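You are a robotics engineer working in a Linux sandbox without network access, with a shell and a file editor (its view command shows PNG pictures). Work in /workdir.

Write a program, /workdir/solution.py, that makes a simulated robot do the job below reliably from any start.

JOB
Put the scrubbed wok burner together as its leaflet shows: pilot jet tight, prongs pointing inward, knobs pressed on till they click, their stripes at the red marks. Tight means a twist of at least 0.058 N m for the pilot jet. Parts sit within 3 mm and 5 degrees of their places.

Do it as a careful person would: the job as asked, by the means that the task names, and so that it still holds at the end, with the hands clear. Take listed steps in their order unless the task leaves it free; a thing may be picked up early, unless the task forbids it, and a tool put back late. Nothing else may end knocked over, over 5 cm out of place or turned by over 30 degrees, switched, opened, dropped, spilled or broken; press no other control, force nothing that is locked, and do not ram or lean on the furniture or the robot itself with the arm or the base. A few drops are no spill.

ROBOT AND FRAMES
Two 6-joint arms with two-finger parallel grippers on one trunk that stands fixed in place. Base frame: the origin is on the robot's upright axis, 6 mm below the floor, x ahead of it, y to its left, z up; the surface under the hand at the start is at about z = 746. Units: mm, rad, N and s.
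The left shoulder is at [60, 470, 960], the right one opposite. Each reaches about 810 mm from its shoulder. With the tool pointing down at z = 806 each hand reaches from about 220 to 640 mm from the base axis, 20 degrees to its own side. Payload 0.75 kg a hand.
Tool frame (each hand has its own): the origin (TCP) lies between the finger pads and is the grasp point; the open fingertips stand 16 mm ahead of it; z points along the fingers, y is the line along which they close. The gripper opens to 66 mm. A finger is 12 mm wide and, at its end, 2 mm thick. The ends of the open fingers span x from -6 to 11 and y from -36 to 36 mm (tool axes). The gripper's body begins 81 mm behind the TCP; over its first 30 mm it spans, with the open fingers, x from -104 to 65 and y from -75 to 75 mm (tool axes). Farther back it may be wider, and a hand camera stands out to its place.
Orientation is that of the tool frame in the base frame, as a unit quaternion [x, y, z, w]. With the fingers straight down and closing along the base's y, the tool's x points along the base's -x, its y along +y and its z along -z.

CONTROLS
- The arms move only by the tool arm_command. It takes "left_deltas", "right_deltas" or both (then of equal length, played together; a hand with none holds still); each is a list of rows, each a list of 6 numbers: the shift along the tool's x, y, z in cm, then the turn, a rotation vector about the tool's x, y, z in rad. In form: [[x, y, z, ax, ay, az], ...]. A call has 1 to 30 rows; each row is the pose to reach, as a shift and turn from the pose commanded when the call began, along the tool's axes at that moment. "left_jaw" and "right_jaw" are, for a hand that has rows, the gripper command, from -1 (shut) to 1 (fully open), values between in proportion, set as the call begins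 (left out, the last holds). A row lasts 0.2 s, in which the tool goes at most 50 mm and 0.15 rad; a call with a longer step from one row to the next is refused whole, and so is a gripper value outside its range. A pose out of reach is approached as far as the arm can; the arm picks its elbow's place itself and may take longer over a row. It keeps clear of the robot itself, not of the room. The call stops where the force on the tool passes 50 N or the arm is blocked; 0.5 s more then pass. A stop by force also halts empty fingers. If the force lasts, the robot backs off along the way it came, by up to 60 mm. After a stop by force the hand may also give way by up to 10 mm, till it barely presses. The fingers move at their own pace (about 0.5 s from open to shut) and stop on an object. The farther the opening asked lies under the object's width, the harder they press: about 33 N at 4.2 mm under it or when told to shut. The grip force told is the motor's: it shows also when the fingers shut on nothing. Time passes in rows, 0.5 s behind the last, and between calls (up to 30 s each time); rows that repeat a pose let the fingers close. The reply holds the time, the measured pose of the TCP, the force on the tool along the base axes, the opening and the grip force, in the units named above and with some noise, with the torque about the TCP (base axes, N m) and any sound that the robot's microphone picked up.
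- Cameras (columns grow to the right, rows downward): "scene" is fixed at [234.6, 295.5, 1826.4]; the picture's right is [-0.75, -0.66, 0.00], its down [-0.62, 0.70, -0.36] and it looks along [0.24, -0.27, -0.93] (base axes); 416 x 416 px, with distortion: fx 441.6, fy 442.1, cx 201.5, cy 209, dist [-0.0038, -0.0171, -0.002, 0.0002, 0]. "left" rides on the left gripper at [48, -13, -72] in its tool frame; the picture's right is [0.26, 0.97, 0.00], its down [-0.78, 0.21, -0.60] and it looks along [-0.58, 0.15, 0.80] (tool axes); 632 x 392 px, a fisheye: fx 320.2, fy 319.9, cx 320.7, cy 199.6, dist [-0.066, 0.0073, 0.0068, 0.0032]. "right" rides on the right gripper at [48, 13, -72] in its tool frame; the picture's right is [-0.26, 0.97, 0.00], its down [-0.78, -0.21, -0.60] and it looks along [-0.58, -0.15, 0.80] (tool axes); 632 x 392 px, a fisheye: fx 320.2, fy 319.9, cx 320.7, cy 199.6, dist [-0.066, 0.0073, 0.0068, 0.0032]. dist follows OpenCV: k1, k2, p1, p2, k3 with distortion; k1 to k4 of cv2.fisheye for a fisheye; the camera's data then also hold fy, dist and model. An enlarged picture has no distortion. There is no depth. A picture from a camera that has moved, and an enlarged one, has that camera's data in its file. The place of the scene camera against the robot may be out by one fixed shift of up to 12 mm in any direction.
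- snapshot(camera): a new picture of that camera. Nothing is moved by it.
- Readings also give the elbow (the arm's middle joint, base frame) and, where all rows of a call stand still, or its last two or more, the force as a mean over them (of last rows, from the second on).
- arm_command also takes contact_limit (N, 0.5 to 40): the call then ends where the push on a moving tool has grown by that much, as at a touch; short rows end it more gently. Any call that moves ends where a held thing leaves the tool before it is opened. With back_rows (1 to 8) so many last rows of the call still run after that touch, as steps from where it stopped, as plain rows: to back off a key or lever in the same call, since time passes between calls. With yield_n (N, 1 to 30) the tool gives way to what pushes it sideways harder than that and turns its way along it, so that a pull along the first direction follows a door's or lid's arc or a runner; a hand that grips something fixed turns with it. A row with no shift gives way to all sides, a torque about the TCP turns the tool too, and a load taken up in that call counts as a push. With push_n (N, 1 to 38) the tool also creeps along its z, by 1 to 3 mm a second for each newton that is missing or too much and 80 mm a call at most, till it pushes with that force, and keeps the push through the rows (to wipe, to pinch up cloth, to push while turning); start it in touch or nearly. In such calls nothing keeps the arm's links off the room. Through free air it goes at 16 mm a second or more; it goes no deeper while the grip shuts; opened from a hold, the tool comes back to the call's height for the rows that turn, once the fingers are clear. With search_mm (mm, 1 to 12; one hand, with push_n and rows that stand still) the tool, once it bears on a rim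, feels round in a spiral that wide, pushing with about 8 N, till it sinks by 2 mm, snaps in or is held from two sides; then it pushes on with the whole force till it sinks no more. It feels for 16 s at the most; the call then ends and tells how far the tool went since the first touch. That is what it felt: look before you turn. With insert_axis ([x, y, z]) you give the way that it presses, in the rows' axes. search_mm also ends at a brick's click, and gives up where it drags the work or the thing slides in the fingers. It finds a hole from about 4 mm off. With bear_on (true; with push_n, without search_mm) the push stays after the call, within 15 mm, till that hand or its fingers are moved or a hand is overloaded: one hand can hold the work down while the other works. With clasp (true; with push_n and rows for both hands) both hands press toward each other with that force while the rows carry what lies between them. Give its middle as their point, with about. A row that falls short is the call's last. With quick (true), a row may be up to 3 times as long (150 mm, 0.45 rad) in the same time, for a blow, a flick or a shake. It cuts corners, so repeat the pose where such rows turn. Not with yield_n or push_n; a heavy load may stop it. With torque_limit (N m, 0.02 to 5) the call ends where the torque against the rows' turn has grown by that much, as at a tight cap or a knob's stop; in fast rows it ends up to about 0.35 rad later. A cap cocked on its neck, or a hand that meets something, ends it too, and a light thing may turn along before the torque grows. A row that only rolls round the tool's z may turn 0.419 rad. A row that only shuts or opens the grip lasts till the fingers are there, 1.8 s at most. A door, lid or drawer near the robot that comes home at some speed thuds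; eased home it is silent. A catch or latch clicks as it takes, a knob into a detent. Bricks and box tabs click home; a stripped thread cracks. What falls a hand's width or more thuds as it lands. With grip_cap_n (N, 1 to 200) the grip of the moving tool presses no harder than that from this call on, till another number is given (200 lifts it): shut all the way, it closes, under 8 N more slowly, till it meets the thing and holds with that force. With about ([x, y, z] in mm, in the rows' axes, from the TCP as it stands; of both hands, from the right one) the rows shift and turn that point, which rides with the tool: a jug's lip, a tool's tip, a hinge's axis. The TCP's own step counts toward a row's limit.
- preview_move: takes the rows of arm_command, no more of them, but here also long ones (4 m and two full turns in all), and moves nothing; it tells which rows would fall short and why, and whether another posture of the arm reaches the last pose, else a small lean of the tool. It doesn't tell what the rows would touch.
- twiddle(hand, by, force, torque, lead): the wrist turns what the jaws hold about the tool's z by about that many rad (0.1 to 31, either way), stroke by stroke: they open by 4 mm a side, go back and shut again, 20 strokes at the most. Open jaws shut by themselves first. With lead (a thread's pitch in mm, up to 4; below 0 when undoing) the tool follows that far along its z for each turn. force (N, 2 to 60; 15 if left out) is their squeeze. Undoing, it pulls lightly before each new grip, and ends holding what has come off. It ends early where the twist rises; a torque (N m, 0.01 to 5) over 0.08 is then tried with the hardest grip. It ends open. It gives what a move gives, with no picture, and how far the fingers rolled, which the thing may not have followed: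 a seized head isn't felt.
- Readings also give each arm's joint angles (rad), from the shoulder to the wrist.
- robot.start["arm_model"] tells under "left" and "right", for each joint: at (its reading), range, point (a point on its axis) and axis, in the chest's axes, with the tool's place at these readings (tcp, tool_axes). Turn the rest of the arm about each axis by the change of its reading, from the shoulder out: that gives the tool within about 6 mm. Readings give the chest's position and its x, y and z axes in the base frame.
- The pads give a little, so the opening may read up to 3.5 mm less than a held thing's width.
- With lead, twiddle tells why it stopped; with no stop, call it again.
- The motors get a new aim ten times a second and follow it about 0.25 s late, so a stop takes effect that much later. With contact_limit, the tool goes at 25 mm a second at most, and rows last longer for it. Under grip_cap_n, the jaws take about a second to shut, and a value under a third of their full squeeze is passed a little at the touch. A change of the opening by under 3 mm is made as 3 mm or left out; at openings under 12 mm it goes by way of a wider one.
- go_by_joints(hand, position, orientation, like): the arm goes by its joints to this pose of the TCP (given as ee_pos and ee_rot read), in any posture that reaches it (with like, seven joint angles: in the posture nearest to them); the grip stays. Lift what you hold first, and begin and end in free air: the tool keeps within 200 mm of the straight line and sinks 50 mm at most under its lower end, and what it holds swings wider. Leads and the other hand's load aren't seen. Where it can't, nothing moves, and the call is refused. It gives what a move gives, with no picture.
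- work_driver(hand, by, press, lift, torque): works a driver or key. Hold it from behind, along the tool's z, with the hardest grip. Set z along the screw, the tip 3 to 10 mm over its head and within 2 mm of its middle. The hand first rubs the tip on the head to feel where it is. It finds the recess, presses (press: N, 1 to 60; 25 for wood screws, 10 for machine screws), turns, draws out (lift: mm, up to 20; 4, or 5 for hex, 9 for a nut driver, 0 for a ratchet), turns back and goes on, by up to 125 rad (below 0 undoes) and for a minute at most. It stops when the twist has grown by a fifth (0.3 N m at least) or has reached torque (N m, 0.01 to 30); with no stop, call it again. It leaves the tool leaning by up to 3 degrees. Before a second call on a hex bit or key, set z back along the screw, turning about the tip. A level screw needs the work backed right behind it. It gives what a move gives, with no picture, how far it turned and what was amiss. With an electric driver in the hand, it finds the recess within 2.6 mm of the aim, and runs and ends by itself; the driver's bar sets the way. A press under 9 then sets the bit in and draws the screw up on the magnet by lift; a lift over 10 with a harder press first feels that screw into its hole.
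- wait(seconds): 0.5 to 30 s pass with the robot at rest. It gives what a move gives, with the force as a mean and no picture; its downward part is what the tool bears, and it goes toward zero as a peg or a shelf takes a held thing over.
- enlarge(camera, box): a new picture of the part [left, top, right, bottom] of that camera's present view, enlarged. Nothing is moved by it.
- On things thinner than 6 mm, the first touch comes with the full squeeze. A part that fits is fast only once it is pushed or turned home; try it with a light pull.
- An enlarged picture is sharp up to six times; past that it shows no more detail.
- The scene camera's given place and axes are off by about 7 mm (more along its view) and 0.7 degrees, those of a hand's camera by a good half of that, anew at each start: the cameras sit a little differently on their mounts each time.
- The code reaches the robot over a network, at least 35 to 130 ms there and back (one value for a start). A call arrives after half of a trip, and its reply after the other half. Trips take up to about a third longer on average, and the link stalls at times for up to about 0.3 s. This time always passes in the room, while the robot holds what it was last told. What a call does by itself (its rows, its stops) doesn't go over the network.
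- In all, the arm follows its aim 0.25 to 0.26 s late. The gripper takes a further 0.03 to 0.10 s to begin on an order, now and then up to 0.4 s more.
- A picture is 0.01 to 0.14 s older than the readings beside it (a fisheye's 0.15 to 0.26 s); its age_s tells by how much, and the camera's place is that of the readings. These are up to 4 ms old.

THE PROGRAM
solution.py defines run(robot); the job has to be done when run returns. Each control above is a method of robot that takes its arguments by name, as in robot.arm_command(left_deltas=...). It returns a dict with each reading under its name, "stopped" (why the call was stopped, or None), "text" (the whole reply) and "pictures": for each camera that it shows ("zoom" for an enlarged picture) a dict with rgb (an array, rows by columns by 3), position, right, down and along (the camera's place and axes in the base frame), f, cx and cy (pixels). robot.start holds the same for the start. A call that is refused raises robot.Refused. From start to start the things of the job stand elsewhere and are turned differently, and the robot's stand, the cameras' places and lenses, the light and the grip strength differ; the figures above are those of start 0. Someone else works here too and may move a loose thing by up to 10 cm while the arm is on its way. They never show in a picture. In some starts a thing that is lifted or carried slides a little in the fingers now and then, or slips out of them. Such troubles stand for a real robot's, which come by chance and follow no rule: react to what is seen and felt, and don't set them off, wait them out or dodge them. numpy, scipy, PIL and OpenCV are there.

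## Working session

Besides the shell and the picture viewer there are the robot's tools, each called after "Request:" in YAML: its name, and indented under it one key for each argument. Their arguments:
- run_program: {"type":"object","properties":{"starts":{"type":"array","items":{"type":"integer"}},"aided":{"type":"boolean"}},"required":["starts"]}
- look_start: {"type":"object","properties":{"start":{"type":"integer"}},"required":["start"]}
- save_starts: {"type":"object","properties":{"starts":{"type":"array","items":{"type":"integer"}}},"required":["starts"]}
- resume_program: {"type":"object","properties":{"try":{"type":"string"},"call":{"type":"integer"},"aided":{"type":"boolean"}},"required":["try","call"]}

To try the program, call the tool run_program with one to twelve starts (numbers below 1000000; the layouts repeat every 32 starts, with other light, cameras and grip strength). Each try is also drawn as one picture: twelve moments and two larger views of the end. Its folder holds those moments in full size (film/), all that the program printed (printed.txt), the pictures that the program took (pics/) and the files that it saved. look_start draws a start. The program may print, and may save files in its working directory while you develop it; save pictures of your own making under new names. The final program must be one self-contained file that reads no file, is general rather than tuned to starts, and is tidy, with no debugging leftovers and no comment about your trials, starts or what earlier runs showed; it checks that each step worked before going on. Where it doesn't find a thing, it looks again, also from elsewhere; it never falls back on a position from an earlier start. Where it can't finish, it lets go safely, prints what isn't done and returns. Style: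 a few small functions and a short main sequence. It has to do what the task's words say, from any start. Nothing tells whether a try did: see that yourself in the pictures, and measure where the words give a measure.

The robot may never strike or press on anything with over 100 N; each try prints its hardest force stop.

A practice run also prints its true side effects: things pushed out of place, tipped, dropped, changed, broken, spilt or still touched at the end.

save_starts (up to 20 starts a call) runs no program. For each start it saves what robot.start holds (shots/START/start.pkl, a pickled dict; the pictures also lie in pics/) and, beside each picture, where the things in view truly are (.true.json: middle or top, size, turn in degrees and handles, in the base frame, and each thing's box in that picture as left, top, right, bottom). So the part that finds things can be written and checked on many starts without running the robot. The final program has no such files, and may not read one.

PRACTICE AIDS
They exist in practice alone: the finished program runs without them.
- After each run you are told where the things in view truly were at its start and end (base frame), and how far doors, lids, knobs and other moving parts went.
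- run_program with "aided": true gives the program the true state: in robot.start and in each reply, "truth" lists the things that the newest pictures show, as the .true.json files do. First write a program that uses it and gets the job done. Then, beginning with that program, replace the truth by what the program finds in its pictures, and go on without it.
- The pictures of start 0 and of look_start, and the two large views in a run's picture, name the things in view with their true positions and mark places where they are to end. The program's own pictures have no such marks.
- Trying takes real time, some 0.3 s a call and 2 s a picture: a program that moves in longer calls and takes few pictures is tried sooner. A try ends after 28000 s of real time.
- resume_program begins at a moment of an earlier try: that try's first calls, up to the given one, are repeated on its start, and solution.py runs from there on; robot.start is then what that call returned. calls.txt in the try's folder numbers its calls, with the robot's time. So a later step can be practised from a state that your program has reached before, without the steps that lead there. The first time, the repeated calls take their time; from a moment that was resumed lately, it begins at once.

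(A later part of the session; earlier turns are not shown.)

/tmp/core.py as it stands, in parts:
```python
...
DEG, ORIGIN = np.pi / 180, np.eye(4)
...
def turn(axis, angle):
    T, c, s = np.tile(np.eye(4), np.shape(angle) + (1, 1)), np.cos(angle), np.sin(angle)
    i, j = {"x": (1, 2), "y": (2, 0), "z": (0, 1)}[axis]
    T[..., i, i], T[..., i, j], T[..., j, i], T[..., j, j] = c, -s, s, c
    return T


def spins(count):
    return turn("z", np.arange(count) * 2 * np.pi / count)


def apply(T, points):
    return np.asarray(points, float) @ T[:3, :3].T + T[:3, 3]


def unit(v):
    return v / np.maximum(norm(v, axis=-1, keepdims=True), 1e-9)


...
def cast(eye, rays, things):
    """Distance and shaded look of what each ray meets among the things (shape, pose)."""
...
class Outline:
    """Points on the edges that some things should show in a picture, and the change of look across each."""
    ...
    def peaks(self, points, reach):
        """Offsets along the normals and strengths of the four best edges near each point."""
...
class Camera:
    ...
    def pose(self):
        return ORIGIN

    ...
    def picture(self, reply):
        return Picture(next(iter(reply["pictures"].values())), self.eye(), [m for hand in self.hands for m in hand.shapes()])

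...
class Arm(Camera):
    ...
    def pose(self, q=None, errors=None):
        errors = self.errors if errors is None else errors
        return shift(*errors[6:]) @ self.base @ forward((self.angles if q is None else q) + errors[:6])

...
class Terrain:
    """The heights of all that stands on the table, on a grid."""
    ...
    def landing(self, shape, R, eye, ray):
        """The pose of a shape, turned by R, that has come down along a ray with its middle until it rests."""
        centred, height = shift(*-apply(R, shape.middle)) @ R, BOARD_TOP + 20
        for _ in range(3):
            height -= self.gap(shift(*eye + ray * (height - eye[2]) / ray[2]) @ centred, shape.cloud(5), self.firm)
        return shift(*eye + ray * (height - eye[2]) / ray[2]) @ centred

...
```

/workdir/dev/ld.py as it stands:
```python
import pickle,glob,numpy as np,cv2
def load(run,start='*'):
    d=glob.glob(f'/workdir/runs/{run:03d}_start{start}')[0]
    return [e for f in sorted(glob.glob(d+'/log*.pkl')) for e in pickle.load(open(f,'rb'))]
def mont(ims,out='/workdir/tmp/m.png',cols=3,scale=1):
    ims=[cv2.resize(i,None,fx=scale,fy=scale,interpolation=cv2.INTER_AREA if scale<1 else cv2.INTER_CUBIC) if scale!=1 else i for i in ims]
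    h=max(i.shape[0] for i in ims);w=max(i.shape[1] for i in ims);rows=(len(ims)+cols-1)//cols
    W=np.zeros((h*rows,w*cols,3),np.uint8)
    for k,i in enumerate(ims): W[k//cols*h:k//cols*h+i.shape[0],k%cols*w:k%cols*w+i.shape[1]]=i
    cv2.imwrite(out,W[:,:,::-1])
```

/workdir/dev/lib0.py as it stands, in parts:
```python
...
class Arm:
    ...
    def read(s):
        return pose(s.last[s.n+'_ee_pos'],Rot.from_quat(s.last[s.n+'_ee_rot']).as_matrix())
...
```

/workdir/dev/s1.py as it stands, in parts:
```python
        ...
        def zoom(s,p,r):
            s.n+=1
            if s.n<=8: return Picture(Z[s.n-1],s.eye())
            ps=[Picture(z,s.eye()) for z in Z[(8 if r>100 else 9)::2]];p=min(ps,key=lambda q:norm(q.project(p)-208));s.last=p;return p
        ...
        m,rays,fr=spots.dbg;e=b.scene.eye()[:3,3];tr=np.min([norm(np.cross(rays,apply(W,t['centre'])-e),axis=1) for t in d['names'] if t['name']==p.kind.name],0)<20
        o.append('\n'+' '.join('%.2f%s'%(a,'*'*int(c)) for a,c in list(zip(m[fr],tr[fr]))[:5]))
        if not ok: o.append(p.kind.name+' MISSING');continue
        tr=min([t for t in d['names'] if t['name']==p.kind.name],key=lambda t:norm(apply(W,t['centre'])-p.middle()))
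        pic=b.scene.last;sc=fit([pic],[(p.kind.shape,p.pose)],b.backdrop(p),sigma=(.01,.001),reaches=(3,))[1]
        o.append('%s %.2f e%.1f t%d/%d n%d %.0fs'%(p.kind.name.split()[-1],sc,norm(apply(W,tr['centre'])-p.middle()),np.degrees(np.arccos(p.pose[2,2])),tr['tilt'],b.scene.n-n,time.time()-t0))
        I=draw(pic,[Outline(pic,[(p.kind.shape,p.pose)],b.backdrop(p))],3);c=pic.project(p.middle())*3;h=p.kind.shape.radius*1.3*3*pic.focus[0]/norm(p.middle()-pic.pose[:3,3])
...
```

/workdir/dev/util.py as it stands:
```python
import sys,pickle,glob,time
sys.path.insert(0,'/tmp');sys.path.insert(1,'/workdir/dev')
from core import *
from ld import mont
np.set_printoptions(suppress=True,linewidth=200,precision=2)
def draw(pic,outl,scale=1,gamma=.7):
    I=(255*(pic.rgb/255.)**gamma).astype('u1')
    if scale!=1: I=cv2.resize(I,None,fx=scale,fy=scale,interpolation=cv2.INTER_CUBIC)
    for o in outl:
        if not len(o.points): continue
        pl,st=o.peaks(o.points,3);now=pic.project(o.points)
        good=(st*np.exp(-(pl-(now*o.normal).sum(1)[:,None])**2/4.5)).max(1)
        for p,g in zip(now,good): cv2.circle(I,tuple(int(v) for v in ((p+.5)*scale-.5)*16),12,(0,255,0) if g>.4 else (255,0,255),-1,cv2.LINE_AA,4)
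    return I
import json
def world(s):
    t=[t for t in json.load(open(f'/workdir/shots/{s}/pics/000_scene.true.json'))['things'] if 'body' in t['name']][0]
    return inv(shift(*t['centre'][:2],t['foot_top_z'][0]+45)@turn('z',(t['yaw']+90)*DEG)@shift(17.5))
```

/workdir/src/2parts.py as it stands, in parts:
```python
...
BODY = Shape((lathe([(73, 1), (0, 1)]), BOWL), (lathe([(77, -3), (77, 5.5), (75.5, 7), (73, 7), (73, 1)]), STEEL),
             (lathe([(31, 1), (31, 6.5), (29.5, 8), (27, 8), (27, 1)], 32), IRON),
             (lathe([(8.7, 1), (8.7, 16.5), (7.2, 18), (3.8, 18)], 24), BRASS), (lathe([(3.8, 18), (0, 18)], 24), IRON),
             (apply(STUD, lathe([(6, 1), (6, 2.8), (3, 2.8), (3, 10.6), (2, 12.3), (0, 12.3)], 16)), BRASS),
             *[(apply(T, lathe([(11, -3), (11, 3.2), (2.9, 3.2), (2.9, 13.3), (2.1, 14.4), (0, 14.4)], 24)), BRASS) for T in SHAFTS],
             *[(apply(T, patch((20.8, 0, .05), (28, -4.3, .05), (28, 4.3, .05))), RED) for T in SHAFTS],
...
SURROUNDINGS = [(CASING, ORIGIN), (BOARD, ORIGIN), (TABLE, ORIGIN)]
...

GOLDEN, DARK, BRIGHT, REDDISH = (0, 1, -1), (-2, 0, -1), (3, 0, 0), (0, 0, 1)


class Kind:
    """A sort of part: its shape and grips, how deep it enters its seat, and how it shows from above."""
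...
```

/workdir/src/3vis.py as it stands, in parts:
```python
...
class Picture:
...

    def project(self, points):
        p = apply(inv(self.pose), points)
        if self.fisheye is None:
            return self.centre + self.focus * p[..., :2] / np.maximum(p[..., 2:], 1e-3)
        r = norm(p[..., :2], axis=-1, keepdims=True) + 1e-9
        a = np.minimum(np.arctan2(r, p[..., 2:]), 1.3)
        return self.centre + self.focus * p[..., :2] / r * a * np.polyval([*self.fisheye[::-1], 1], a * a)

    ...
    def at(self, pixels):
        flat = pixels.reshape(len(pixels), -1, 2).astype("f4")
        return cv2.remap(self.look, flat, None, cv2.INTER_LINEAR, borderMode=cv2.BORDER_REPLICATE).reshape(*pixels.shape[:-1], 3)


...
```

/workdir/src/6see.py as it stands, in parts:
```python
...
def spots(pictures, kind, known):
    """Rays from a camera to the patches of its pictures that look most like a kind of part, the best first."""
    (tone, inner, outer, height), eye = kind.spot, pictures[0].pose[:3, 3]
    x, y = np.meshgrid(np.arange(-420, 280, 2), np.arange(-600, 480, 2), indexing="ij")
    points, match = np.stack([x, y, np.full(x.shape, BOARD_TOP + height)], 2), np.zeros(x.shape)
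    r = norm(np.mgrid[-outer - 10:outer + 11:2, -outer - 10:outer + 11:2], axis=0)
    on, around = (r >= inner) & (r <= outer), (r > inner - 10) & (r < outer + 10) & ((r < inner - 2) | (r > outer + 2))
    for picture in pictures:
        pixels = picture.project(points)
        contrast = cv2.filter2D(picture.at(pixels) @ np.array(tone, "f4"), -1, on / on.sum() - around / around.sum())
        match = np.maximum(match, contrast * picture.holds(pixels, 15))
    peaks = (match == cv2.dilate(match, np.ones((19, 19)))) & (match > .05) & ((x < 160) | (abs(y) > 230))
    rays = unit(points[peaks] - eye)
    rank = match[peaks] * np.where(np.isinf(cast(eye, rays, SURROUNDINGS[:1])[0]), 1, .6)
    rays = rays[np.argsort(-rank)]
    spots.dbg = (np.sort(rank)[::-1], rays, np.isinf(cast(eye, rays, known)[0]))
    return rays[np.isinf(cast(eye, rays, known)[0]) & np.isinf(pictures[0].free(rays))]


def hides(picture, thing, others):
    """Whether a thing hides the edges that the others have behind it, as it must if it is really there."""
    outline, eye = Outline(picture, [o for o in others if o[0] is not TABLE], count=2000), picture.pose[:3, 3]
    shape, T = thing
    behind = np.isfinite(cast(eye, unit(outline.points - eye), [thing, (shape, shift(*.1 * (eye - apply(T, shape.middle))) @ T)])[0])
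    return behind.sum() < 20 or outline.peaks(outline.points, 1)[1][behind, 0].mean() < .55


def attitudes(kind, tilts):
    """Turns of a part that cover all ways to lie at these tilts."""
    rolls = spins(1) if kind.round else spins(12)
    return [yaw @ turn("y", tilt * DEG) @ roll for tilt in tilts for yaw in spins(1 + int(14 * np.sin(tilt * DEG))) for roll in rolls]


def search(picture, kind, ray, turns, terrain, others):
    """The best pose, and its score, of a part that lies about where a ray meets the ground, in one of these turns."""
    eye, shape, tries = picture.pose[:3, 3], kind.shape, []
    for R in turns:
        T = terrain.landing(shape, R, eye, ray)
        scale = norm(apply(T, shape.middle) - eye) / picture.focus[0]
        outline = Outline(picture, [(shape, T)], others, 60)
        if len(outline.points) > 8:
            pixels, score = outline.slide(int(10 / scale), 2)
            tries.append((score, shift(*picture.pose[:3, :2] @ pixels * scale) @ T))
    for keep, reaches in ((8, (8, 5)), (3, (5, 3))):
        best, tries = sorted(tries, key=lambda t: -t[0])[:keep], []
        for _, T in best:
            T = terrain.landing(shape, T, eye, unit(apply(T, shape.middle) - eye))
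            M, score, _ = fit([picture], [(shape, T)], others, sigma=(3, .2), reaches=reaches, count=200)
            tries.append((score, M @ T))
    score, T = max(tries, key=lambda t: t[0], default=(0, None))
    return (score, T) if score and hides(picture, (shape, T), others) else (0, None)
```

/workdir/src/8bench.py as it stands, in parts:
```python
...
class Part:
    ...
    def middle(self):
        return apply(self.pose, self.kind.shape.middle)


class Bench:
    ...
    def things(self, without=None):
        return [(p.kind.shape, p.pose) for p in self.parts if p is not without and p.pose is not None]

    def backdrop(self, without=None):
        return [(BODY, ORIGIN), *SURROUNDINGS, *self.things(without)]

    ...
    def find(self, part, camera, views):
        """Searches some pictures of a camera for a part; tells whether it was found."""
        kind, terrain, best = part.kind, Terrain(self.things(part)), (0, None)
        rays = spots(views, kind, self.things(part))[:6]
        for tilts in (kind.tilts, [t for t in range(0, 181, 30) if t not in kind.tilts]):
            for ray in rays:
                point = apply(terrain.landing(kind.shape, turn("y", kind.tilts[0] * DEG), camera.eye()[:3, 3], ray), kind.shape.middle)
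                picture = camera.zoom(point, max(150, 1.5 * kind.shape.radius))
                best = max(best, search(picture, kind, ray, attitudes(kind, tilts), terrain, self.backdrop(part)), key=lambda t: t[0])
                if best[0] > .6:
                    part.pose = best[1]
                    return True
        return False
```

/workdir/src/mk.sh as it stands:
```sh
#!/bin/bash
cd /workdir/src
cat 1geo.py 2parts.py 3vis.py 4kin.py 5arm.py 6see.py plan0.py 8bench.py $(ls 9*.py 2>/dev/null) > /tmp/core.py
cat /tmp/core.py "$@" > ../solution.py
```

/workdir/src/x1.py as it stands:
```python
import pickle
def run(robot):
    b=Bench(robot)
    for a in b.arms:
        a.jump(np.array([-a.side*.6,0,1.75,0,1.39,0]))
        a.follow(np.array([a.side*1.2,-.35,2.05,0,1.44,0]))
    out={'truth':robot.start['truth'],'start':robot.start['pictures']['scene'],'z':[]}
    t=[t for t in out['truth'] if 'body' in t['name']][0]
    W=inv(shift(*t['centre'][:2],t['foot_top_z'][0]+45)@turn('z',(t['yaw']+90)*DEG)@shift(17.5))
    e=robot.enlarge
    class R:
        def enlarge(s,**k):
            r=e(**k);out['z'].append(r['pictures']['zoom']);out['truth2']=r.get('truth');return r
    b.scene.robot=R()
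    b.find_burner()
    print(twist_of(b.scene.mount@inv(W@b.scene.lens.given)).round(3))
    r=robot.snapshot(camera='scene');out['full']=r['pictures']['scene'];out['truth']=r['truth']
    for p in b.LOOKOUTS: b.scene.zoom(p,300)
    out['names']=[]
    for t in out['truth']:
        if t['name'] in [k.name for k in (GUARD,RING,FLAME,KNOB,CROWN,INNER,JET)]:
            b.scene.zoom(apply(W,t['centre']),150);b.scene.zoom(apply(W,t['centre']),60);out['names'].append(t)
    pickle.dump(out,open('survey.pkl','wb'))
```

Request:
run_program:
  starts: [2,9,11,13,17,29,30]
  aided: true

```text
start 2: the program ran to its end; ended at 35 s after 31 calls; force stops 0; side effects: none; picture: runs/015_start2/film.png
truly, at the start (base frame, mm): inner burner middle [483.0, -188.0, 778.0], turned 49.0 degrees; flame crown middle [682.0, -189.0, 769.0], turned 8.0 degrees; burner ring middle [657.0, -375.0, 774.0], turned 164.0 degrees; flame ring middle [514.0, -317.0, 766.0], turned 84.0 degrees; wind guard middle [648.0, 225.0, 781.0], turned -94.0 degrees; wok prong middle [464.0, 322.0, 799.0], turned -94.0 degrees; wok prong middle [461.0, 270.0, 799.0], turned -94.0 degrees; wok prong middle [458.0, 218.0, 799.0], turned -94.0 degrees; wok prong middle [455.0, 166.0, 799.0], turned -94.0 degrees; pilot jet middle [419.0, -140.0, 765.0], turned 95.0 degrees; gas knob middle [321.0, -194.0, 761.0], turned 111.0 degrees; gas knob middle [361.0, -382.0, 768.0], turned -39.0 degrees; wok burner body middle [553.0, -19.0, 789.0], turned -94.0 degrees; burner board middle [560.0, -20.0, 759.0], turned -94.0 degrees
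truly, at the end (base frame, mm): inner burner middle [483.0, -188.0, 778.0], turned 49.0 degrees; flame crown middle [682.0, -189.0, 769.0], turned 8.0 degrees; burner ring middle [657.0, -375.0, 774.0], turned 164.0 degrees; flame ring middle [514.0, -317.0, 766.0], turned 84.0 degrees; wind guard middle [648.0, 225.0, 781.0], turned -94.0 degrees; wok prong middle [464.0, 322.0, 799.0], turned -94.0 degrees; wok prong middle [461.0, 270.0, 799.0], turned -94.0 degrees; wok prong middle [458.0, 218.0, 799.0], turned -94.0 degrees; wok prong middle [455.0, 166.0, 799.0], turned -94.0 degrees; pilot jet middle [419.0, -140.0, 765.0], turned 95.0 degrees; gas knob middle [321.0, -194.0, 761.0], turned 111.0 degrees; gas knob middle [361.0, -382.0, 768.0], turned -39.0 degrees; folded staff t-shirt middle [393.0, 783.0, 775.0], turned -92.0 degrees; folded staff t-shirt middle [387.0, 777.0, 756.0], turned -95.0 degrees
[-1.4722e+01  1.0618e+01  7.2920e+00  1.2000e-02 -5.0000e-03 -5.0000e-03]

start 9: the program ran to its end; ended at 35 s after 31 calls; force stops 0; side effects: none; picture: runs/015_start9/film.png
truly, at the start (base frame, mm): inner burner middle [540.0, -154.0, 781.0], turned 16.0 degrees; flame crown middle [610.0, -137.0, 772.0], turned -164.0 degrees; burner ring middle [674.0, -284.0, 777.0], turned -97.0 degrees; flame ring middle [540.0, -268.0, 769.0], turned -97.0 degrees; wind guard middle [661.0, 243.0, 784.0], turned 169.0 degrees; wok prong middle [534.0, 362.0, 802.0], turned -97.0 degrees; wok prong middle [528.0, 311.0, 802.0], turned -97.0 degrees; wok prong middle [521.0, 259.0, 802.0], turned -97.0 degrees; wok prong middle [515.0, 208.0, 802.0], turned -97.0 degrees; pilot jet middle [393.0, -157.0, 756.0], turned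 -139.0 degrees; gas knob middle [397.0, -228.0, 771.0], turned 43.0 degrees; gas knob middle [379.0, -302.0, 764.0], turned -69.0 degrees; wok burner body middle [602.0, 17.0, 792.0], turned -97.0 degrees; burner board middle [610.0, 16.0, 762.0], turned -97.0 degrees
truly, at the end (base frame, mm): inner burner middle [540.0, -154.0, 781.0], turned 16.0 degrees; flame crown middle [610.0, -137.0, 772.0], turned -164.0 degrees; burner ring middle [674.0, -284.0, 777.0], turned -97.0 degrees; flame ring middle [540.0, -268.0, 769.0], turned -97.0 degrees; wind guard middle [661.0, 243.0, 784.0], turned 169.0 degrees; wok prong middle [534.0, 362.0, 802.0], turned -97.0 degrees; wok prong middle [528.0, 311.0, 802.0], turned -97.0 degrees; wok prong middle [521.0, 259.0, 802.0], turned -97.0 degrees; wok prong middle [515.0, 208.0, 802.0], turned -97.0 degrees; pilot jet middle [393.0, -157.0, 756.0], turned -139.0 degrees; gas knob middle [397.0, -228.0, 771.0], turned 43.0 degrees; gas knob middle [379.0, -302.0, 764.0], turned -69.0 degrees
[-1.6291e+01 -7.6260e+00 -2.0577e+01  1.0000e-03  7.0000e-03 -9.0000e-03]

start 11: the program ran to its end; ended at 36 s after 31 calls; force stops 0; side effects: none; picture: runs/015_start11/film.png
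truly, at the start (base frame, mm): inner burner middle [495.0, -215.0, 775.0], turned -94.0 degrees; flame crown middle [631.0, -255.0, 766.0], turned -71.0 degrees; burner ring middle [666.0, -399.0, 771.0], turned -23.0 degrees; flame ring middle [510.0, -428.0, 761.0], turned -13.0 degrees; wind guard middle [591.0, 196.0, 778.0], turned 169.0 degrees; wok prong middle [459.0, 289.0, 796.0], turned -94.0 degrees; wok prong middle [455.0, 237.0, 796.0], turned -94.0 degrees; wok prong middle [451.0, 185.0, 796.0], turned -94.0 degrees; wok prong middle [448.0, 133.0, 796.0], turned -94.0 degrees; pilot jet middle [379.0, -174.0, 762.0], turned -170.0 degrees; gas knob middle [375.0, -223.0, 770.0], turned -29.0 degrees; gas knob middle [442.0, -311.0, 770.0], turned -94.0 degrees; wok burner body middle [544.0, -54.0, 786.0], turned -94.0 degrees; burner board middle [552.0, -54.0, 756.0], turned -94.0 degrees
truly, at the end (base frame, mm): inner burner middle [495.0, -215.0, 775.0], turned -94.0 degrees; flame crown middle [631.0, -255.0, 766.0], turned -71.0 degrees; burner ring middle [666.0, -399.0, 771.0], turned -23.0 degrees; flame ring middle [510.0, -428.0, 761.0], turned -13.0 degrees; wind guard middle [591.0, 196.0, 778.0], turned 169.0 degrees; wok prong middle [459.0, 289.0, 796.0], turned -94.0 degrees; wok prong middle [455.0, 237.0, 796.0], turned -94.0 degrees; wok prong middle [451.0, 185.0, 796.0], turned -94.0 degrees; wok prong middle [448.0, 133.0, 796.0], turned -94.0 degrees; pilot jet middle [379.0, -174.0, 762.0], turned -170.0 degrees; gas knob middle [375.0, -223.0, 770.0], turned -29.0 degrees; gas knob middle [442.0, -311.0, 770.0], turned -94.0 degrees; folded staff t-shirt middle [391.0, 750.0, 772.0], turned -93.0 degrees; folded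 staff t-shirt middle [386.0, 745.0, 752.0], turned -96.0 degrees
[-4.494e+00 -7.903e+00  3.420e-01 -3.000e-03  3.000e-03 -6.000e-03]

start 13: the program ran to its end; ended at 36 s after 31 calls; force stops 0; side effects: none; picture: runs/015_start13/film.png
truly, at the start (base frame, mm): inner burner middle [563.0, -151.0, 776.0], turned 80.0 degrees; flame crown middle [685.0, -154.0, 768.0], turned 46.0 degrees; burner ring middle [743.0, -306.0, 773.0], turned 99.0 degrees; flame ring middle [581.0, -264.0, 764.0], turned -87.0 degrees; wind guard middle [632.0, 301.0, 779.0], turned 106.0 degrees; wok prong middle [467.0, 356.0, 797.0], turned -87.0 degrees; wok prong middle [470.0, 304.0, 797.0], turned -87.0 degrees; wok prong middle [472.0, 252.0, 797.0], turned -87.0 degrees; wok prong middle [475.0, 200.0, 797.0], turned -87.0 degrees; pilot jet middle [406.0, -171.0, 751.0], turned 7.0 degrees; gas knob middle [478.0, -214.0, 771.0], turned -87.0 degrees; gas knob middle [413.0, -292.0, 763.0], turned 97.0 degrees; wok burner body middle [594.0, 27.0, 788.0], turned -87.0 degrees; burner board middle [601.0, 27.0, 757.0], turned -87.0 degrees
truly, at the end (base frame, mm): inner burner middle [563.0, -151.0, 776.0], turned 80.0 degrees; flame crown middle [685.0, -154.0, 768.0], turned 46.0 degrees; burner ring middle [743.0, -306.0, 773.0], turned 99.0 degrees; flame ring middle [581.0, -264.0, 764.0], turned -87.0 degrees; wind guard middle [632.0, 301.0, 779.0], turned 106.0 degrees; wok prong middle [467.0, 356.0, 797.0], turned -87.0 degrees; wok prong middle [470.0, 304.0, 797.0], turned -87.0 degrees; wok prong middle [472.0, 252.0, 797.0], turned -87.0 degrees; wok prong middle [475.0, 200.0, 797.0], turned -87.0 degrees; pilot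 jet middle [406.0, -171.0, 751.0], turned 7.0 degrees; gas knob middle [478.0, -214.0, 771.0], turned -87.0 degrees; gas knob middle [413.0, -292.0, 763.0], turned 97.0 degrees; folded staff t-shirt middle [344.0, 806.0, 774.0], turned -86.0 degrees; folded staff t-shirt middle [339.0, 800.0, 754.0], turned -89.0 degrees
[ 1.6415e+01  8.7780e+00  5.5760e+00  6.0000e-03 -1.3000e-02  0.0000e+00]

start 17: the program ran to its end; ended at 35 s after 31 calls; force stops 0; side effects: none; picture: runs/015_start17/film.png
truly, at the start (base frame, mm): inner burner middle [540.0, -101.0, 765.0], turned -87.0 degrees; flame crown middle [661.0, -89.0, 757.0], turned 175.0 degrees; burner ring middle [699.0, -267.0, 762.0], turned -170.0 degrees; flame ring middle [556.0, -225.0, 753.0], turned -87.0 degrees; wind guard middle [635.0, 320.0, 768.0], turned -87.0 degrees; wok prong middle [441.0, 394.0, 786.0], turned -87.0 degrees; wok prong middle [444.0, 343.0, 786.0], turned -87.0 degrees; wok prong middle [446.0, 291.0, 786.0], turned -87.0 degrees; wok prong middle [449.0, 239.0, 786.0], turned -87.0 degrees; pilot jet middle [373.0, -87.0, 741.0], turned 72.0 degrees; gas knob middle [406.0, -186.0, 755.0], turned -165.0 degrees; gas knob middle [408.0, -315.0, 754.0], turned 60.0 degrees; wok burner body middle [568.0, 66.0, 777.0], turned -87.0 degrees; burner board middle [576.0, 66.0, 746.0], turned -87.0 degrees
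truly, at the end (base frame, mm): inner burner middle [540.0, -101.0, 765.0], turned -87.0 degrees; flame crown middle [661.0, -89.0, 757.0], turned 175.0 degrees; burner ring middle [699.0, -267.0, 762.0], turned -170.0 degrees; flame ring middle [556.0, -225.0, 753.0], turned -87.0 degrees; wind guard middle [635.0, 320.0, 768.0], turned -87.0 degrees; wok prong middle [441.0, 394.0, 786.0], turned -87.0 degrees; wok prong middle [444.0, 343.0, 786.0], turned -87.0 degrees; wok prong middle [446.0, 291.0, 786.0], turned -87.0 degrees; wok prong middle [449.0, 239.0, 786.0], turned -87.0 degrees; pilot jet middle [373.0, -87.0, 741.0], turned 72.0 degrees; gas knob middle [406.0, -186.0, 755.0], turned -165.0 degrees; gas knob middle [408.0, -315.0, 754.0], turned 60.0 degrees; folded staff t-shirt middle [316.0, 844.0, 763.0], turned -86.0 degrees; folded staff t-shirt middle [311.0, 838.0, 743.0], turned -88.0 degrees; staff t-shirt middle [497.0, 595.0, 777.0], its own corners (two of the hem, then the upper outer ends) [[403.0, 581.0, 738.0], [506.0, 615.0, 735.0], [423.0, 462.0, 745.0], [424.0, 651.0, 734.0]], the middle of its top edge [609.0, 569.0, 738.0], 12% lying open
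[ 2.4030e+01 -1.9994e+01  1.5785e+01 -7.0000e-03 -2.0000e-02 -1.0000e-02]

start 29: the program ran to its end; ended at 36 s after 31 calls; force stops 0; side effects: none; picture: runs/015_start29/film.png
truly, at the start (base frame, mm): inner burner middle [533.0, -39.0, 763.0], turned -84.0 degrees; flame crown middle [608.0, -66.0, 755.0], turned -143.0 degrees; burner ring middle [746.0, -208.0, 758.0], turned 174.0 degrees; flame ring middle [588.0, -197.0, 751.0], turned -155.0 degrees; wind guard middle [561.0, 424.0, 766.0], turned -173.0 degrees; wok prong middle [407.0, 450.0, 784.0], turned -84.0 degrees; wok prong middle [412.0, 399.0, 784.0], turned -84.0 degrees; wok prong middle [418.0, 347.0, 784.0], turned -84.0 degrees; wok prong middle [424.0, 295.0, 784.0], turned -84.0 degrees; pilot jet middle [342.0, 11.0, 739.0], turned -42.0 degrees; gas knob middle [394.0, -112.0, 746.0], turned 98.0 degrees; gas knob middle [371.0, -174.0, 746.0], turned -17.0 degrees; wok burner body middle [552.0, 129.0, 775.0], turned -84.0 degrees; burner board middle [560.0, 130.0, 744.0], turned -84.0 degrees
truly, at the end (base frame, mm): inner burner middle [533.0, -39.0, 763.0], turned -84.0 degrees; flame crown middle [608.0, -66.0, 755.0], turned -143.0 degrees; burner ring middle [746.0, -208.0, 758.0], turned 174.0 degrees; flame ring middle [588.0, -197.0, 751.0], turned -155.0 degrees; wind guard middle [561.0, 424.0, 766.0], turned -173.0 degrees; wok prong middle [407.0, 450.0, 784.0], turned -84.0 degrees; wok prong middle [412.0, 399.0, 784.0], turned -84.0 degrees; wok prong middle [418.0, 347.0, 784.0], turned -84.0 degrees; wok prong middle [424.0, 295.0, 784.0], turned -84.0 degrees; pilot jet middle [342.0, 11.0, 739.0], turned -42.0 degrees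; gas knob middle [394.0, -112.0, 746.0], turned 98.0 degrees; gas knob middle [371.0, -174.0, 746.0], turned -17.0 degrees; folded staff t-shirt middle [257.0, 892.0, 760.0], turned -83.0 degrees; folded staff t-shirt middle [252.0, 886.0, 741.0], turned -85.0 degrees; staff t-shirt middle [451.0, 654.0, 775.0], its own corners (two of the hem, then the upper outer ends) [[358.0, 635.0, 736.0], [460.0, 674.0, 733.0], [385.0, 517.0, 743.0], [376.0, 706.0, 732.0]], the middle of its top edge [565.0, 633.0, 736.0], 12% lying open
[-1.1328e+01 -7.5590e+00 -1.8830e+00 -6.0000e-03 -1.2000e-02  8.0000e-03]

start 30: the program ran to its end; ended at 36 s after 31 calls; force stops 0; side effects: none; picture: runs/015_start30/film.png
truly, at the start (base frame, mm): inner burner middle [557.0, -152.0, 775.0], turned -53.0 degrees; flame crown middle [637.0, -148.0, 766.0], turned 14.0 degrees; burner ring middle [741.0, -281.0, 771.0], turned 111.0 degrees; flame ring middle [603.0, -251.0, 763.0], turned -87.0 degrees; wind guard middle [654.0, 337.0, 778.0], turned -88.0 degrees; wok prong middle [483.0, 368.0, 796.0], turned -87.0 degrees; wok prong middle [486.0, 316.0, 796.0], turned -87.0 degrees; wok prong middle [489.0, 265.0, 796.0], turned -87.0 degrees; wok prong middle [493.0, 213.0, 796.0], turned -87.0 degrees; pilot jet middle [436.0, -74.0, 750.0], turned 31.0 degrees; gas knob middle [454.0, -263.0, 764.0], turned -137.0 degrees; gas knob middle [511.0, -350.0, 764.0], turned -12.0 degrees; wok burner body middle [613.0, 41.0, 786.0], turned -87.0 degrees; burner board middle [621.0, 41.0, 756.0], turned -87.0 degrees
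truly, at the end (base frame, mm): inner burner middle [557.0, -152.0, 775.0], turned -53.0 degrees; flame crown middle [637.0, -148.0, 766.0], turned 14.0 degrees; burner ring middle [741.0, -281.0, 771.0], turned 111.0 degrees; flame ring middle [603.0, -251.0, 763.0], turned -87.0 degrees; wind guard middle [654.0, 337.0, 778.0], turned -88.0 degrees; wok prong middle [483.0, 368.0, 796.0], turned -87.0 degrees; wok prong middle [486.0, 316.0, 796.0], turned -87.0 degrees; wok prong middle [489.0, 265.0, 796.0], turned -87.0 degrees; wok prong middle [493.0, 213.0, 796.0], turned -87.0 degrees; pilot jet middle [436.0, -74.0, 750.0], turned 31.0 degrees; gas knob middle [454.0, -263.0, 764.0], turned -137.0 degrees; gas knob middle [511.0, -350.0, 764.0], turned -12.0 degrees; folded staff t-shirt middle [355.0, 817.0, 772.0], turned -85.0 degrees; folded staff t-shirt middle [350.0, 811.0, 752.0], turned -88.0 degrees
[ 5.080e+00  4.557e+00  9.511e+00 -7.000e-03 -1.000e-02 -1.700e-02]
```

```bash
cd /workdir/src; python3 - <<'E'
s=open('6see.py').read()
s=s.replace("contrast = cv2.filter2D(picture.at(pixels) @ np.array(tone, \"f4\"), -1,","contrast = cv2.filter2D(cv2.remap(picture.tone(tone), pixels.astype(\"f4\"), None, cv2.INTER_LINEAR), -1,\n                               ")
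s=s.replace("(match > .05)","(match > .1)")
s=s.replace("    return (score, T) if","    search.dbg.append('%.2f%s'%(score,'' if not score or hides(picture, (shape, T), others) else 'H'))\n    return (score, T) if")+"search.dbg=[]\n"
open('6see.py','w').write(s)
s=open('3vis.py').read()
s=s.replace('''    def project(self''','''    def tone(self, name):
        """How much each pixel is of a tone, from 0 to 1."""
        r, g, b = cv2.split(cv2.GaussianBlur(self.rgb.astype("f4") / 255, (0, 0), 1))
        red, yellow, blue = np.array([r - g, np.minimum(r, g) - b, b - r]) / (r + g + b + .1)
        factors = {"red": [red / .3], "brass": [yellow / .2, 2.5 - red / .1], "iron": [2.5 - np.maximum(r, b) / .2, 1.3 - blue / .15],
                   "edge": [norm(np.gradient(self.look, axis=(0, 1)), axis=(0, 3)) / .06]}
        return np.clip(factors[name], 0, 1).prod(0)

    def project(self''')
open('3vis.py','w').write(s)
s=open('2parts.py').read()
s=s.replace("GOLDEN, DARK, BRIGHT, REDDISH = (0, 1, -1), (-2, 0, -1), (3, 0, 0), (0, 0, 1)\n\n\n","").replace("GOLDEN",'"brass"').replace("DARK",'"iron"').replace("BRIGHT",'"edge"').replace("REDDISH",'"red"')
open('2parts.py','w').write(s)
s=open('../dev/s1.py').read()
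s=s.replace("""        o.append('\\n'+' '.join('%.2f%s'%(a,'*'*int(c)) for a,c in list(zip(m[fr],tr[fr]))[:5]))""","""        if len(search.dbg)>1 or not tr[fr][0] or (fr.sum()>1 and m[fr][1]>.8*m[fr][0] and not tr[fr][1]): o.append('\\n  '+' '.join('%.2f%s'%(a,'*'*int(c)) for a,c in list(zip(m[fr],tr[fr]))[:4])+' S '+' '.join(search.dbg))
        search.dbg.clear()""").replace("'%s %.2f e%.1f t%d/%d n%d %.0fs'","'%s %.2f e%.0f t%d/%d'").replace(",b.scene.n-n,time.time()-t0))","))")
open('../dev/s1.py','w').write(s)
E
./mk.sh x1.py; cd ../dev;  OMP_NUM_THREADS=1 python3 s1.py
```

```text
014_start24|4s|
  0.36 0.17 0.17 0.16 S 0.13 0.12 0.16H 0.10 0.20H 0.14 0.28 0.23 0.57H 0.18 0.25H 0.29|wind guard MISSING|ring 0.92 e2 t0/0|ring 0.94 e1 t0/0|knob 0.75 e4 t0/0|knob 0.77 e3 t0/0|crown 0.92 e2 t1/0|burner 0.93 e1 t0/0|
  0.58* 0.52 0.49 0.48 S 0.83|jet 0.83 e2 t89/90
014_start3|4s|
  0.53* 0.18 0.16 0.15 S 0.83H 0.14H 0.06H 0.15 0.05H 0.11H 0.72H 0.26H 0.14H 0.21H 0.26H 0.20H|wind guard MISSING|
  0.29* 0.25 0.25 0.22 S 0.64|ring 0.64 e2 t0/0|ring 0.90 e2 t0/0|knob 0.73 e5 t1/0|knob 0.60 e10 t60/122|crown 0.86 e1 t1/0|burner 0.75 e1 t0/0|
  0.57* 0.54 0.54 0.41 S 0.69|jet 0.70 e5 t79/90
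015_start11|3s|guard 0.86 e3 t0/0|ring 0.75 e3 t0/0|
  0.58* 0.11 0.10 0.07 S 0.55H 0.10 0.08H 0.15H 0.10H 0.10H 0.52H 0.13 0.16H 0.29 0.18H 0.31H|flame ring MISSING|knob 0.70 e4 t2/0|knob 0.67 e3 t1/0|crown 0.90 e2 t1/0|burner 0.81 e1 t0/0|
  0.58* 0.57 0.56 0.54 S 0.86|jet 0.85 e2 t89/90
015_start13|4s|
  0.49* 0.18 0.15 0.15 S 0.87H 0.17H 0.12H 0.15H 0.11H 0.10H 0.78H 0.28H 0.28H 0.23H 0.26H 0.21|wind guard MISSING|ring 0.85 e2 t0/0|ring 0.86 e1 t0/0|knob 0.70 e4 t1/0|
  0.74* 0.42 0.38 0.35 S 0.45 0.00 0.66|knob 0.60 e692 t38/0|crown 0.86 e2 t1/0|burner 0.74 e1 t0/0|
  0.53* 0.47 0.38 0.28 S 0.88|jet 0.87 e1 t87/92
015_start17|4s|guard 0.83 e4 t0/0|ring 0.86 e2 t0/0|ring 0.90 e1 t0/0|knob 0.77 e3 t32/31|knob 0.73 e3 t24/24|crown 0.88 e1 t1/0|burner 0.75 e1 t0/0|
  0.67* 0.54 0.49 0.41 S 0.77|jet 0.78 e1 t90/90
015_start2|4s|
  0.51* 0.16 0.16 0.15 S 0.89H 0.10 0.16H 0.15H 0.00 0.08H 0.83H 0.23H 0.18H 0.21 0.00 0.17H|wind guard MISSING|ring 0.79 e2 t0/0|ring 0.83 e2 t0/0|knob 0.70 e4 t1/0|knob 0.74 e5 t38/37|crown 0.85 e1 t1/0|burner 0.69 e2 t1/0|
  0.50* 0.41 0.40 0.26 S 0.88|jet 0.89 e2 t94/90
015_start29|3s|guard 0.88 e1 t0/0|ring 0.75 e1 t12/13|ring 0.85 e2 t0/0|knob 0.70 e4 t1/0|knob 0.69 e4 t1/0|crown 0.85 e0 t3/0|burner 0.71 e1 t1/0|
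  0.54* 0.50 0.44 0.35 S 0.82|jet 0.81 e1 t89/90
015_start30|4s|
  0.53* 0.18 0.17 0.16 S 0.84H 0.15H 0.13H 0.15 0.12H 0.10 0.77H 0.24H 0.23H 0.26 0.27H 0.20H|wind guard MISSING|ring 0.87 e4 t0/0|ring 0.93 e3 t0/0|knob 0.77 e5 t29/29|knob 0.74 e6 t27/27|crown 0.91 e2 t0/0|burner 0.91 e2 t0/0|
  0.62* 0.58 0.58 0.46 S 0.86|jet 0.86 e4 t91/90
015_start9|4s|guard 0.86 e3 t0/0|
  0.74* 0.28 0.26 0.26 S 0.90H 0.17 0.06H 0.13H 0.13H 0.06H 0.73H 0.29 0.26H 0.35H 0.31H 0.15H|burner ring MISSING|ring 0.89 e1 t0/0|knob 0.66 e4 t31/34|knob 0.68 e5 t0/0|crown 0.87 e1 t1/0|burner 0.78 e1 t0/0|
  0.46* 0.44 0.34 0.31 S 0.84|jet 0.83 e2 t91/90
```

```bash
cd /workdir/src; python3 - <<'E'
s=open('6see.py').read()
a=s.index('def hides');b=s.index('def attitudes')
s=s[:a]+'''def hides(picture, thing):
    """Whether a thing hides the edges that the burner's body has behind it, as it must if it is really there."""
    outline, eye = Outline(picture, [(BODY, ORIGIN)], SURROUNDINGS, 2000), picture.pose[:3, 3]
    behind = np.isfinite(cast(eye, unit(outline.points - eye), [thing])[0])
    return behind.sum() < 20 or outline.peaks(outline.points, 1)[1][behind, 0].mean() < .5


'''+s[b:]
s=s.replace("hides(picture, (shape, T), others)","hides(picture, (shape, T))")
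s=s.replace("np.arange(-600, 480, 2)","np.arange(-600, 376, 2)").replace("rays = unit(points[peaks] - eye)","rays = unit(points[peaks] + [0, 0, min(kind.shape.middle[2] - height, 0)] - eye)")
s=s.replace("spins(1 + int(14 * np.sin(tilt * DEG)))","spins(1 + int(15 * np.sqrt(np.sin(tilt * DEG))))")
open('6see.py','w').write(s)
s=open('8bench.py').read()
a=s.index('        kind, terrain, best =')
s=s[:a]+'''        kind, terrain = part.kind, Terrain(self.things(part))
        for ray in spots(views, kind, self.things(part))[:6]:
            T = terrain.landing(kind.shape, turn("y", kind.tilts[0] * DEG), camera.eye()[:3, 3], ray)
            picture, best = camera.zoom(apply(T, kind.shape.middle), 2.5 * kind.shape.radius), (0, None)
            for tilts in (kind.tilts, [t for t in range(0, 181, 30) if t not in kind.tilts]):
                if best[0] < .72:
                    best = max(best, search(picture, kind, ray, attitudes(kind, tilts), terrain, self.backdrop(part)), key=lambda t: t[0])
            if best[0] > .5:
                part.pose = best[1]
                return True
        return False


'''
open('8bench.py','w').write(s)
s=open('2parts.py').read()
s=s.replace('("iron", 32, 53, 24))','("iron", 32, 53, 24), (0, 12))').replace('("brass", 37, 53, 14))','("brass", 37, 53, 14), (0, 12))')
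open('2parts.py','w').write(s)
s=open('../dev/s1.py').read()
s=s.replace("if len(search.dbg)>1 or not tr[fr][0] or (fr.sum()>1 and m[fr][1]>.8*m[fr][0] and not tr[fr][1]):","if len(search.dbg)>2 or not tr[fr][0]:").replace("        search.dbg.clear()","        dbg='/'.join(search.dbg);search.dbg.clear()").replace("'%s %.2f e%.0f","'%s %s e%.0f").replace("split()[-1],sc,","split()[-1],dbg,")
open('../dev/s1.py','w').write(s)
E
./mk.sh x1.py; cd ../dev; time OMP_NUM_THREADS=1 python3 s1.py
```

```text
014_start24|4s|guard 0.91 e2 t0/0|ring 0.91 e2 t0/0|ring 0.94 e1 t0/0|knob 0.60/0.51 e5 t3/0|knob 0.53/0.50 e6 t7/0|crown 0.91 e2 t0/0|burner 0.94 e1 t0/0|jet 0.70/0.70 e2 t89/90
014_start3|4s|guard 0.83 e3 t0/0|ring 0.64/0.57 e2 t0/0|ring 0.90 e2 t0/0|knob 0.55/0.69 e7 t160/0|knob 0.45/0.76 e5 t122/122|crown 0.88 e2 t0/0|burner 0.76 e2 t0/0|jet 0.69/0.70 e9 t72/90
015_start11|4s|guard 0.85 e3 t0/0|ring 0.75 e3 t0/0|ring 0.91 e2 t12/12|knob 0.60/0.73 e12 t123/0|knob 0.56/0.61 e6 t153/0|crown 0.92 e2 t0/0|burner 0.80 e1 t0/0|jet 0.80 e1 t89/90
015_start13|4s|guard 0.87 e2 t0/0|ring 0.84 e2 t0/0|ring 0.90 e1 t0/0|knob 0.57/0.68 e13 t152/0|knob 0.33/0.74 e2 t89/90|crown 0.88 e2 t1/0|burner 0.76 e1 t0/0|jet 0.81 e1 t93/92
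015_start17|4s|guard 0.83 e4 t0/0|ring 0.86 e2 t0/0|ring 0.90 e1 t0/0|knob 0.65/0.62 e3 t34/31|knob 0.68/0.68 e1 t27/24|crown 0.89 e1 t0/0|burner 0.73 e2 t0/0|jet 0.81 e1 t90/90
015_start2|4s|guard 0.89 e2 t0/0|ring 0.79 e2 t0/0|ring 0.89 e2 t0/0|knob 0.57/0.72 e6 t159/0|knob 0.52/0.76 e7 t143/37|crown 0.88 e1 t1/0|burner 0.71/0.62 e2 t0/0|jet 0.89 e1 t91/90
015_start29|4s|guard 0.90 e1 t0/0|ring 0.75 e1 t12/13|ring 0.84 e2 t0/0|knob 0.59/0.70 e11 t157/0|knob 0.58/0.70 e9 t159/0|crown 0.88 e1 t1/0|burner 0.67/0.62 e1 t0/0|jet 0.77 e1 t90/90
015_start30|4s|guard 0.84 e3 t0/0|ring 0.87 e4 t0/0|ring 0.93 e3 t0/0|knob 0.69/0.47 e7 t29/29|knob 0.69/0.71 e13 t125/27|crown 0.91 e2 t0/0|burner 0.88 e2 t0/0|jet 0.85 e3 t90/90
015_start9|4s|guard 0.86 e3 t0/0|ring 0.90 e1 t0/0|ring 0.89 e1 t0/0|knob 0.59/0.59 e7 t35/34|knob 0.55/0.58 e7 t154/0|crown 0.88 e3 t0/0|burner 0.76 e2 t0/0|jet 0.74 e2 t90/90
real	3m1.380s
user	2m55.683s
sys	0m5.727s
```

```bash
cd /workdir/dev; cat > v6.py <<'E'
from util import *
from ld import load
ims=[]
S=[l for l in load(12) if l['tag']=='shot']
for i in range(len(S)):
    if S[i]['what']=='gas knob' and S[i]['pic'].get('model')=='fisheye': ims.append(cv2.resize(S[i+1]['pic']['rgb'][60:-60,60:-60],(330,330),interpolation=cv2.INTER_AREA))
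for st in (24,3,13,2):
    d=pickle.load(open(glob.glob(f'/workdir/runs/*start{st}/survey.pkl')[0],'rb'))
    for k,t in enumerate(d['names']):
        if t['name']=='gas knob': ims.append(cv2.resize(d['z'][9+2*k]['rgb'][100:-100,100:-100],(330,330),interpolation=cv2.INTER_CUBIC))
mont(ims,cols=4)
E
python3 v6.py
```

```text
(no output)
```

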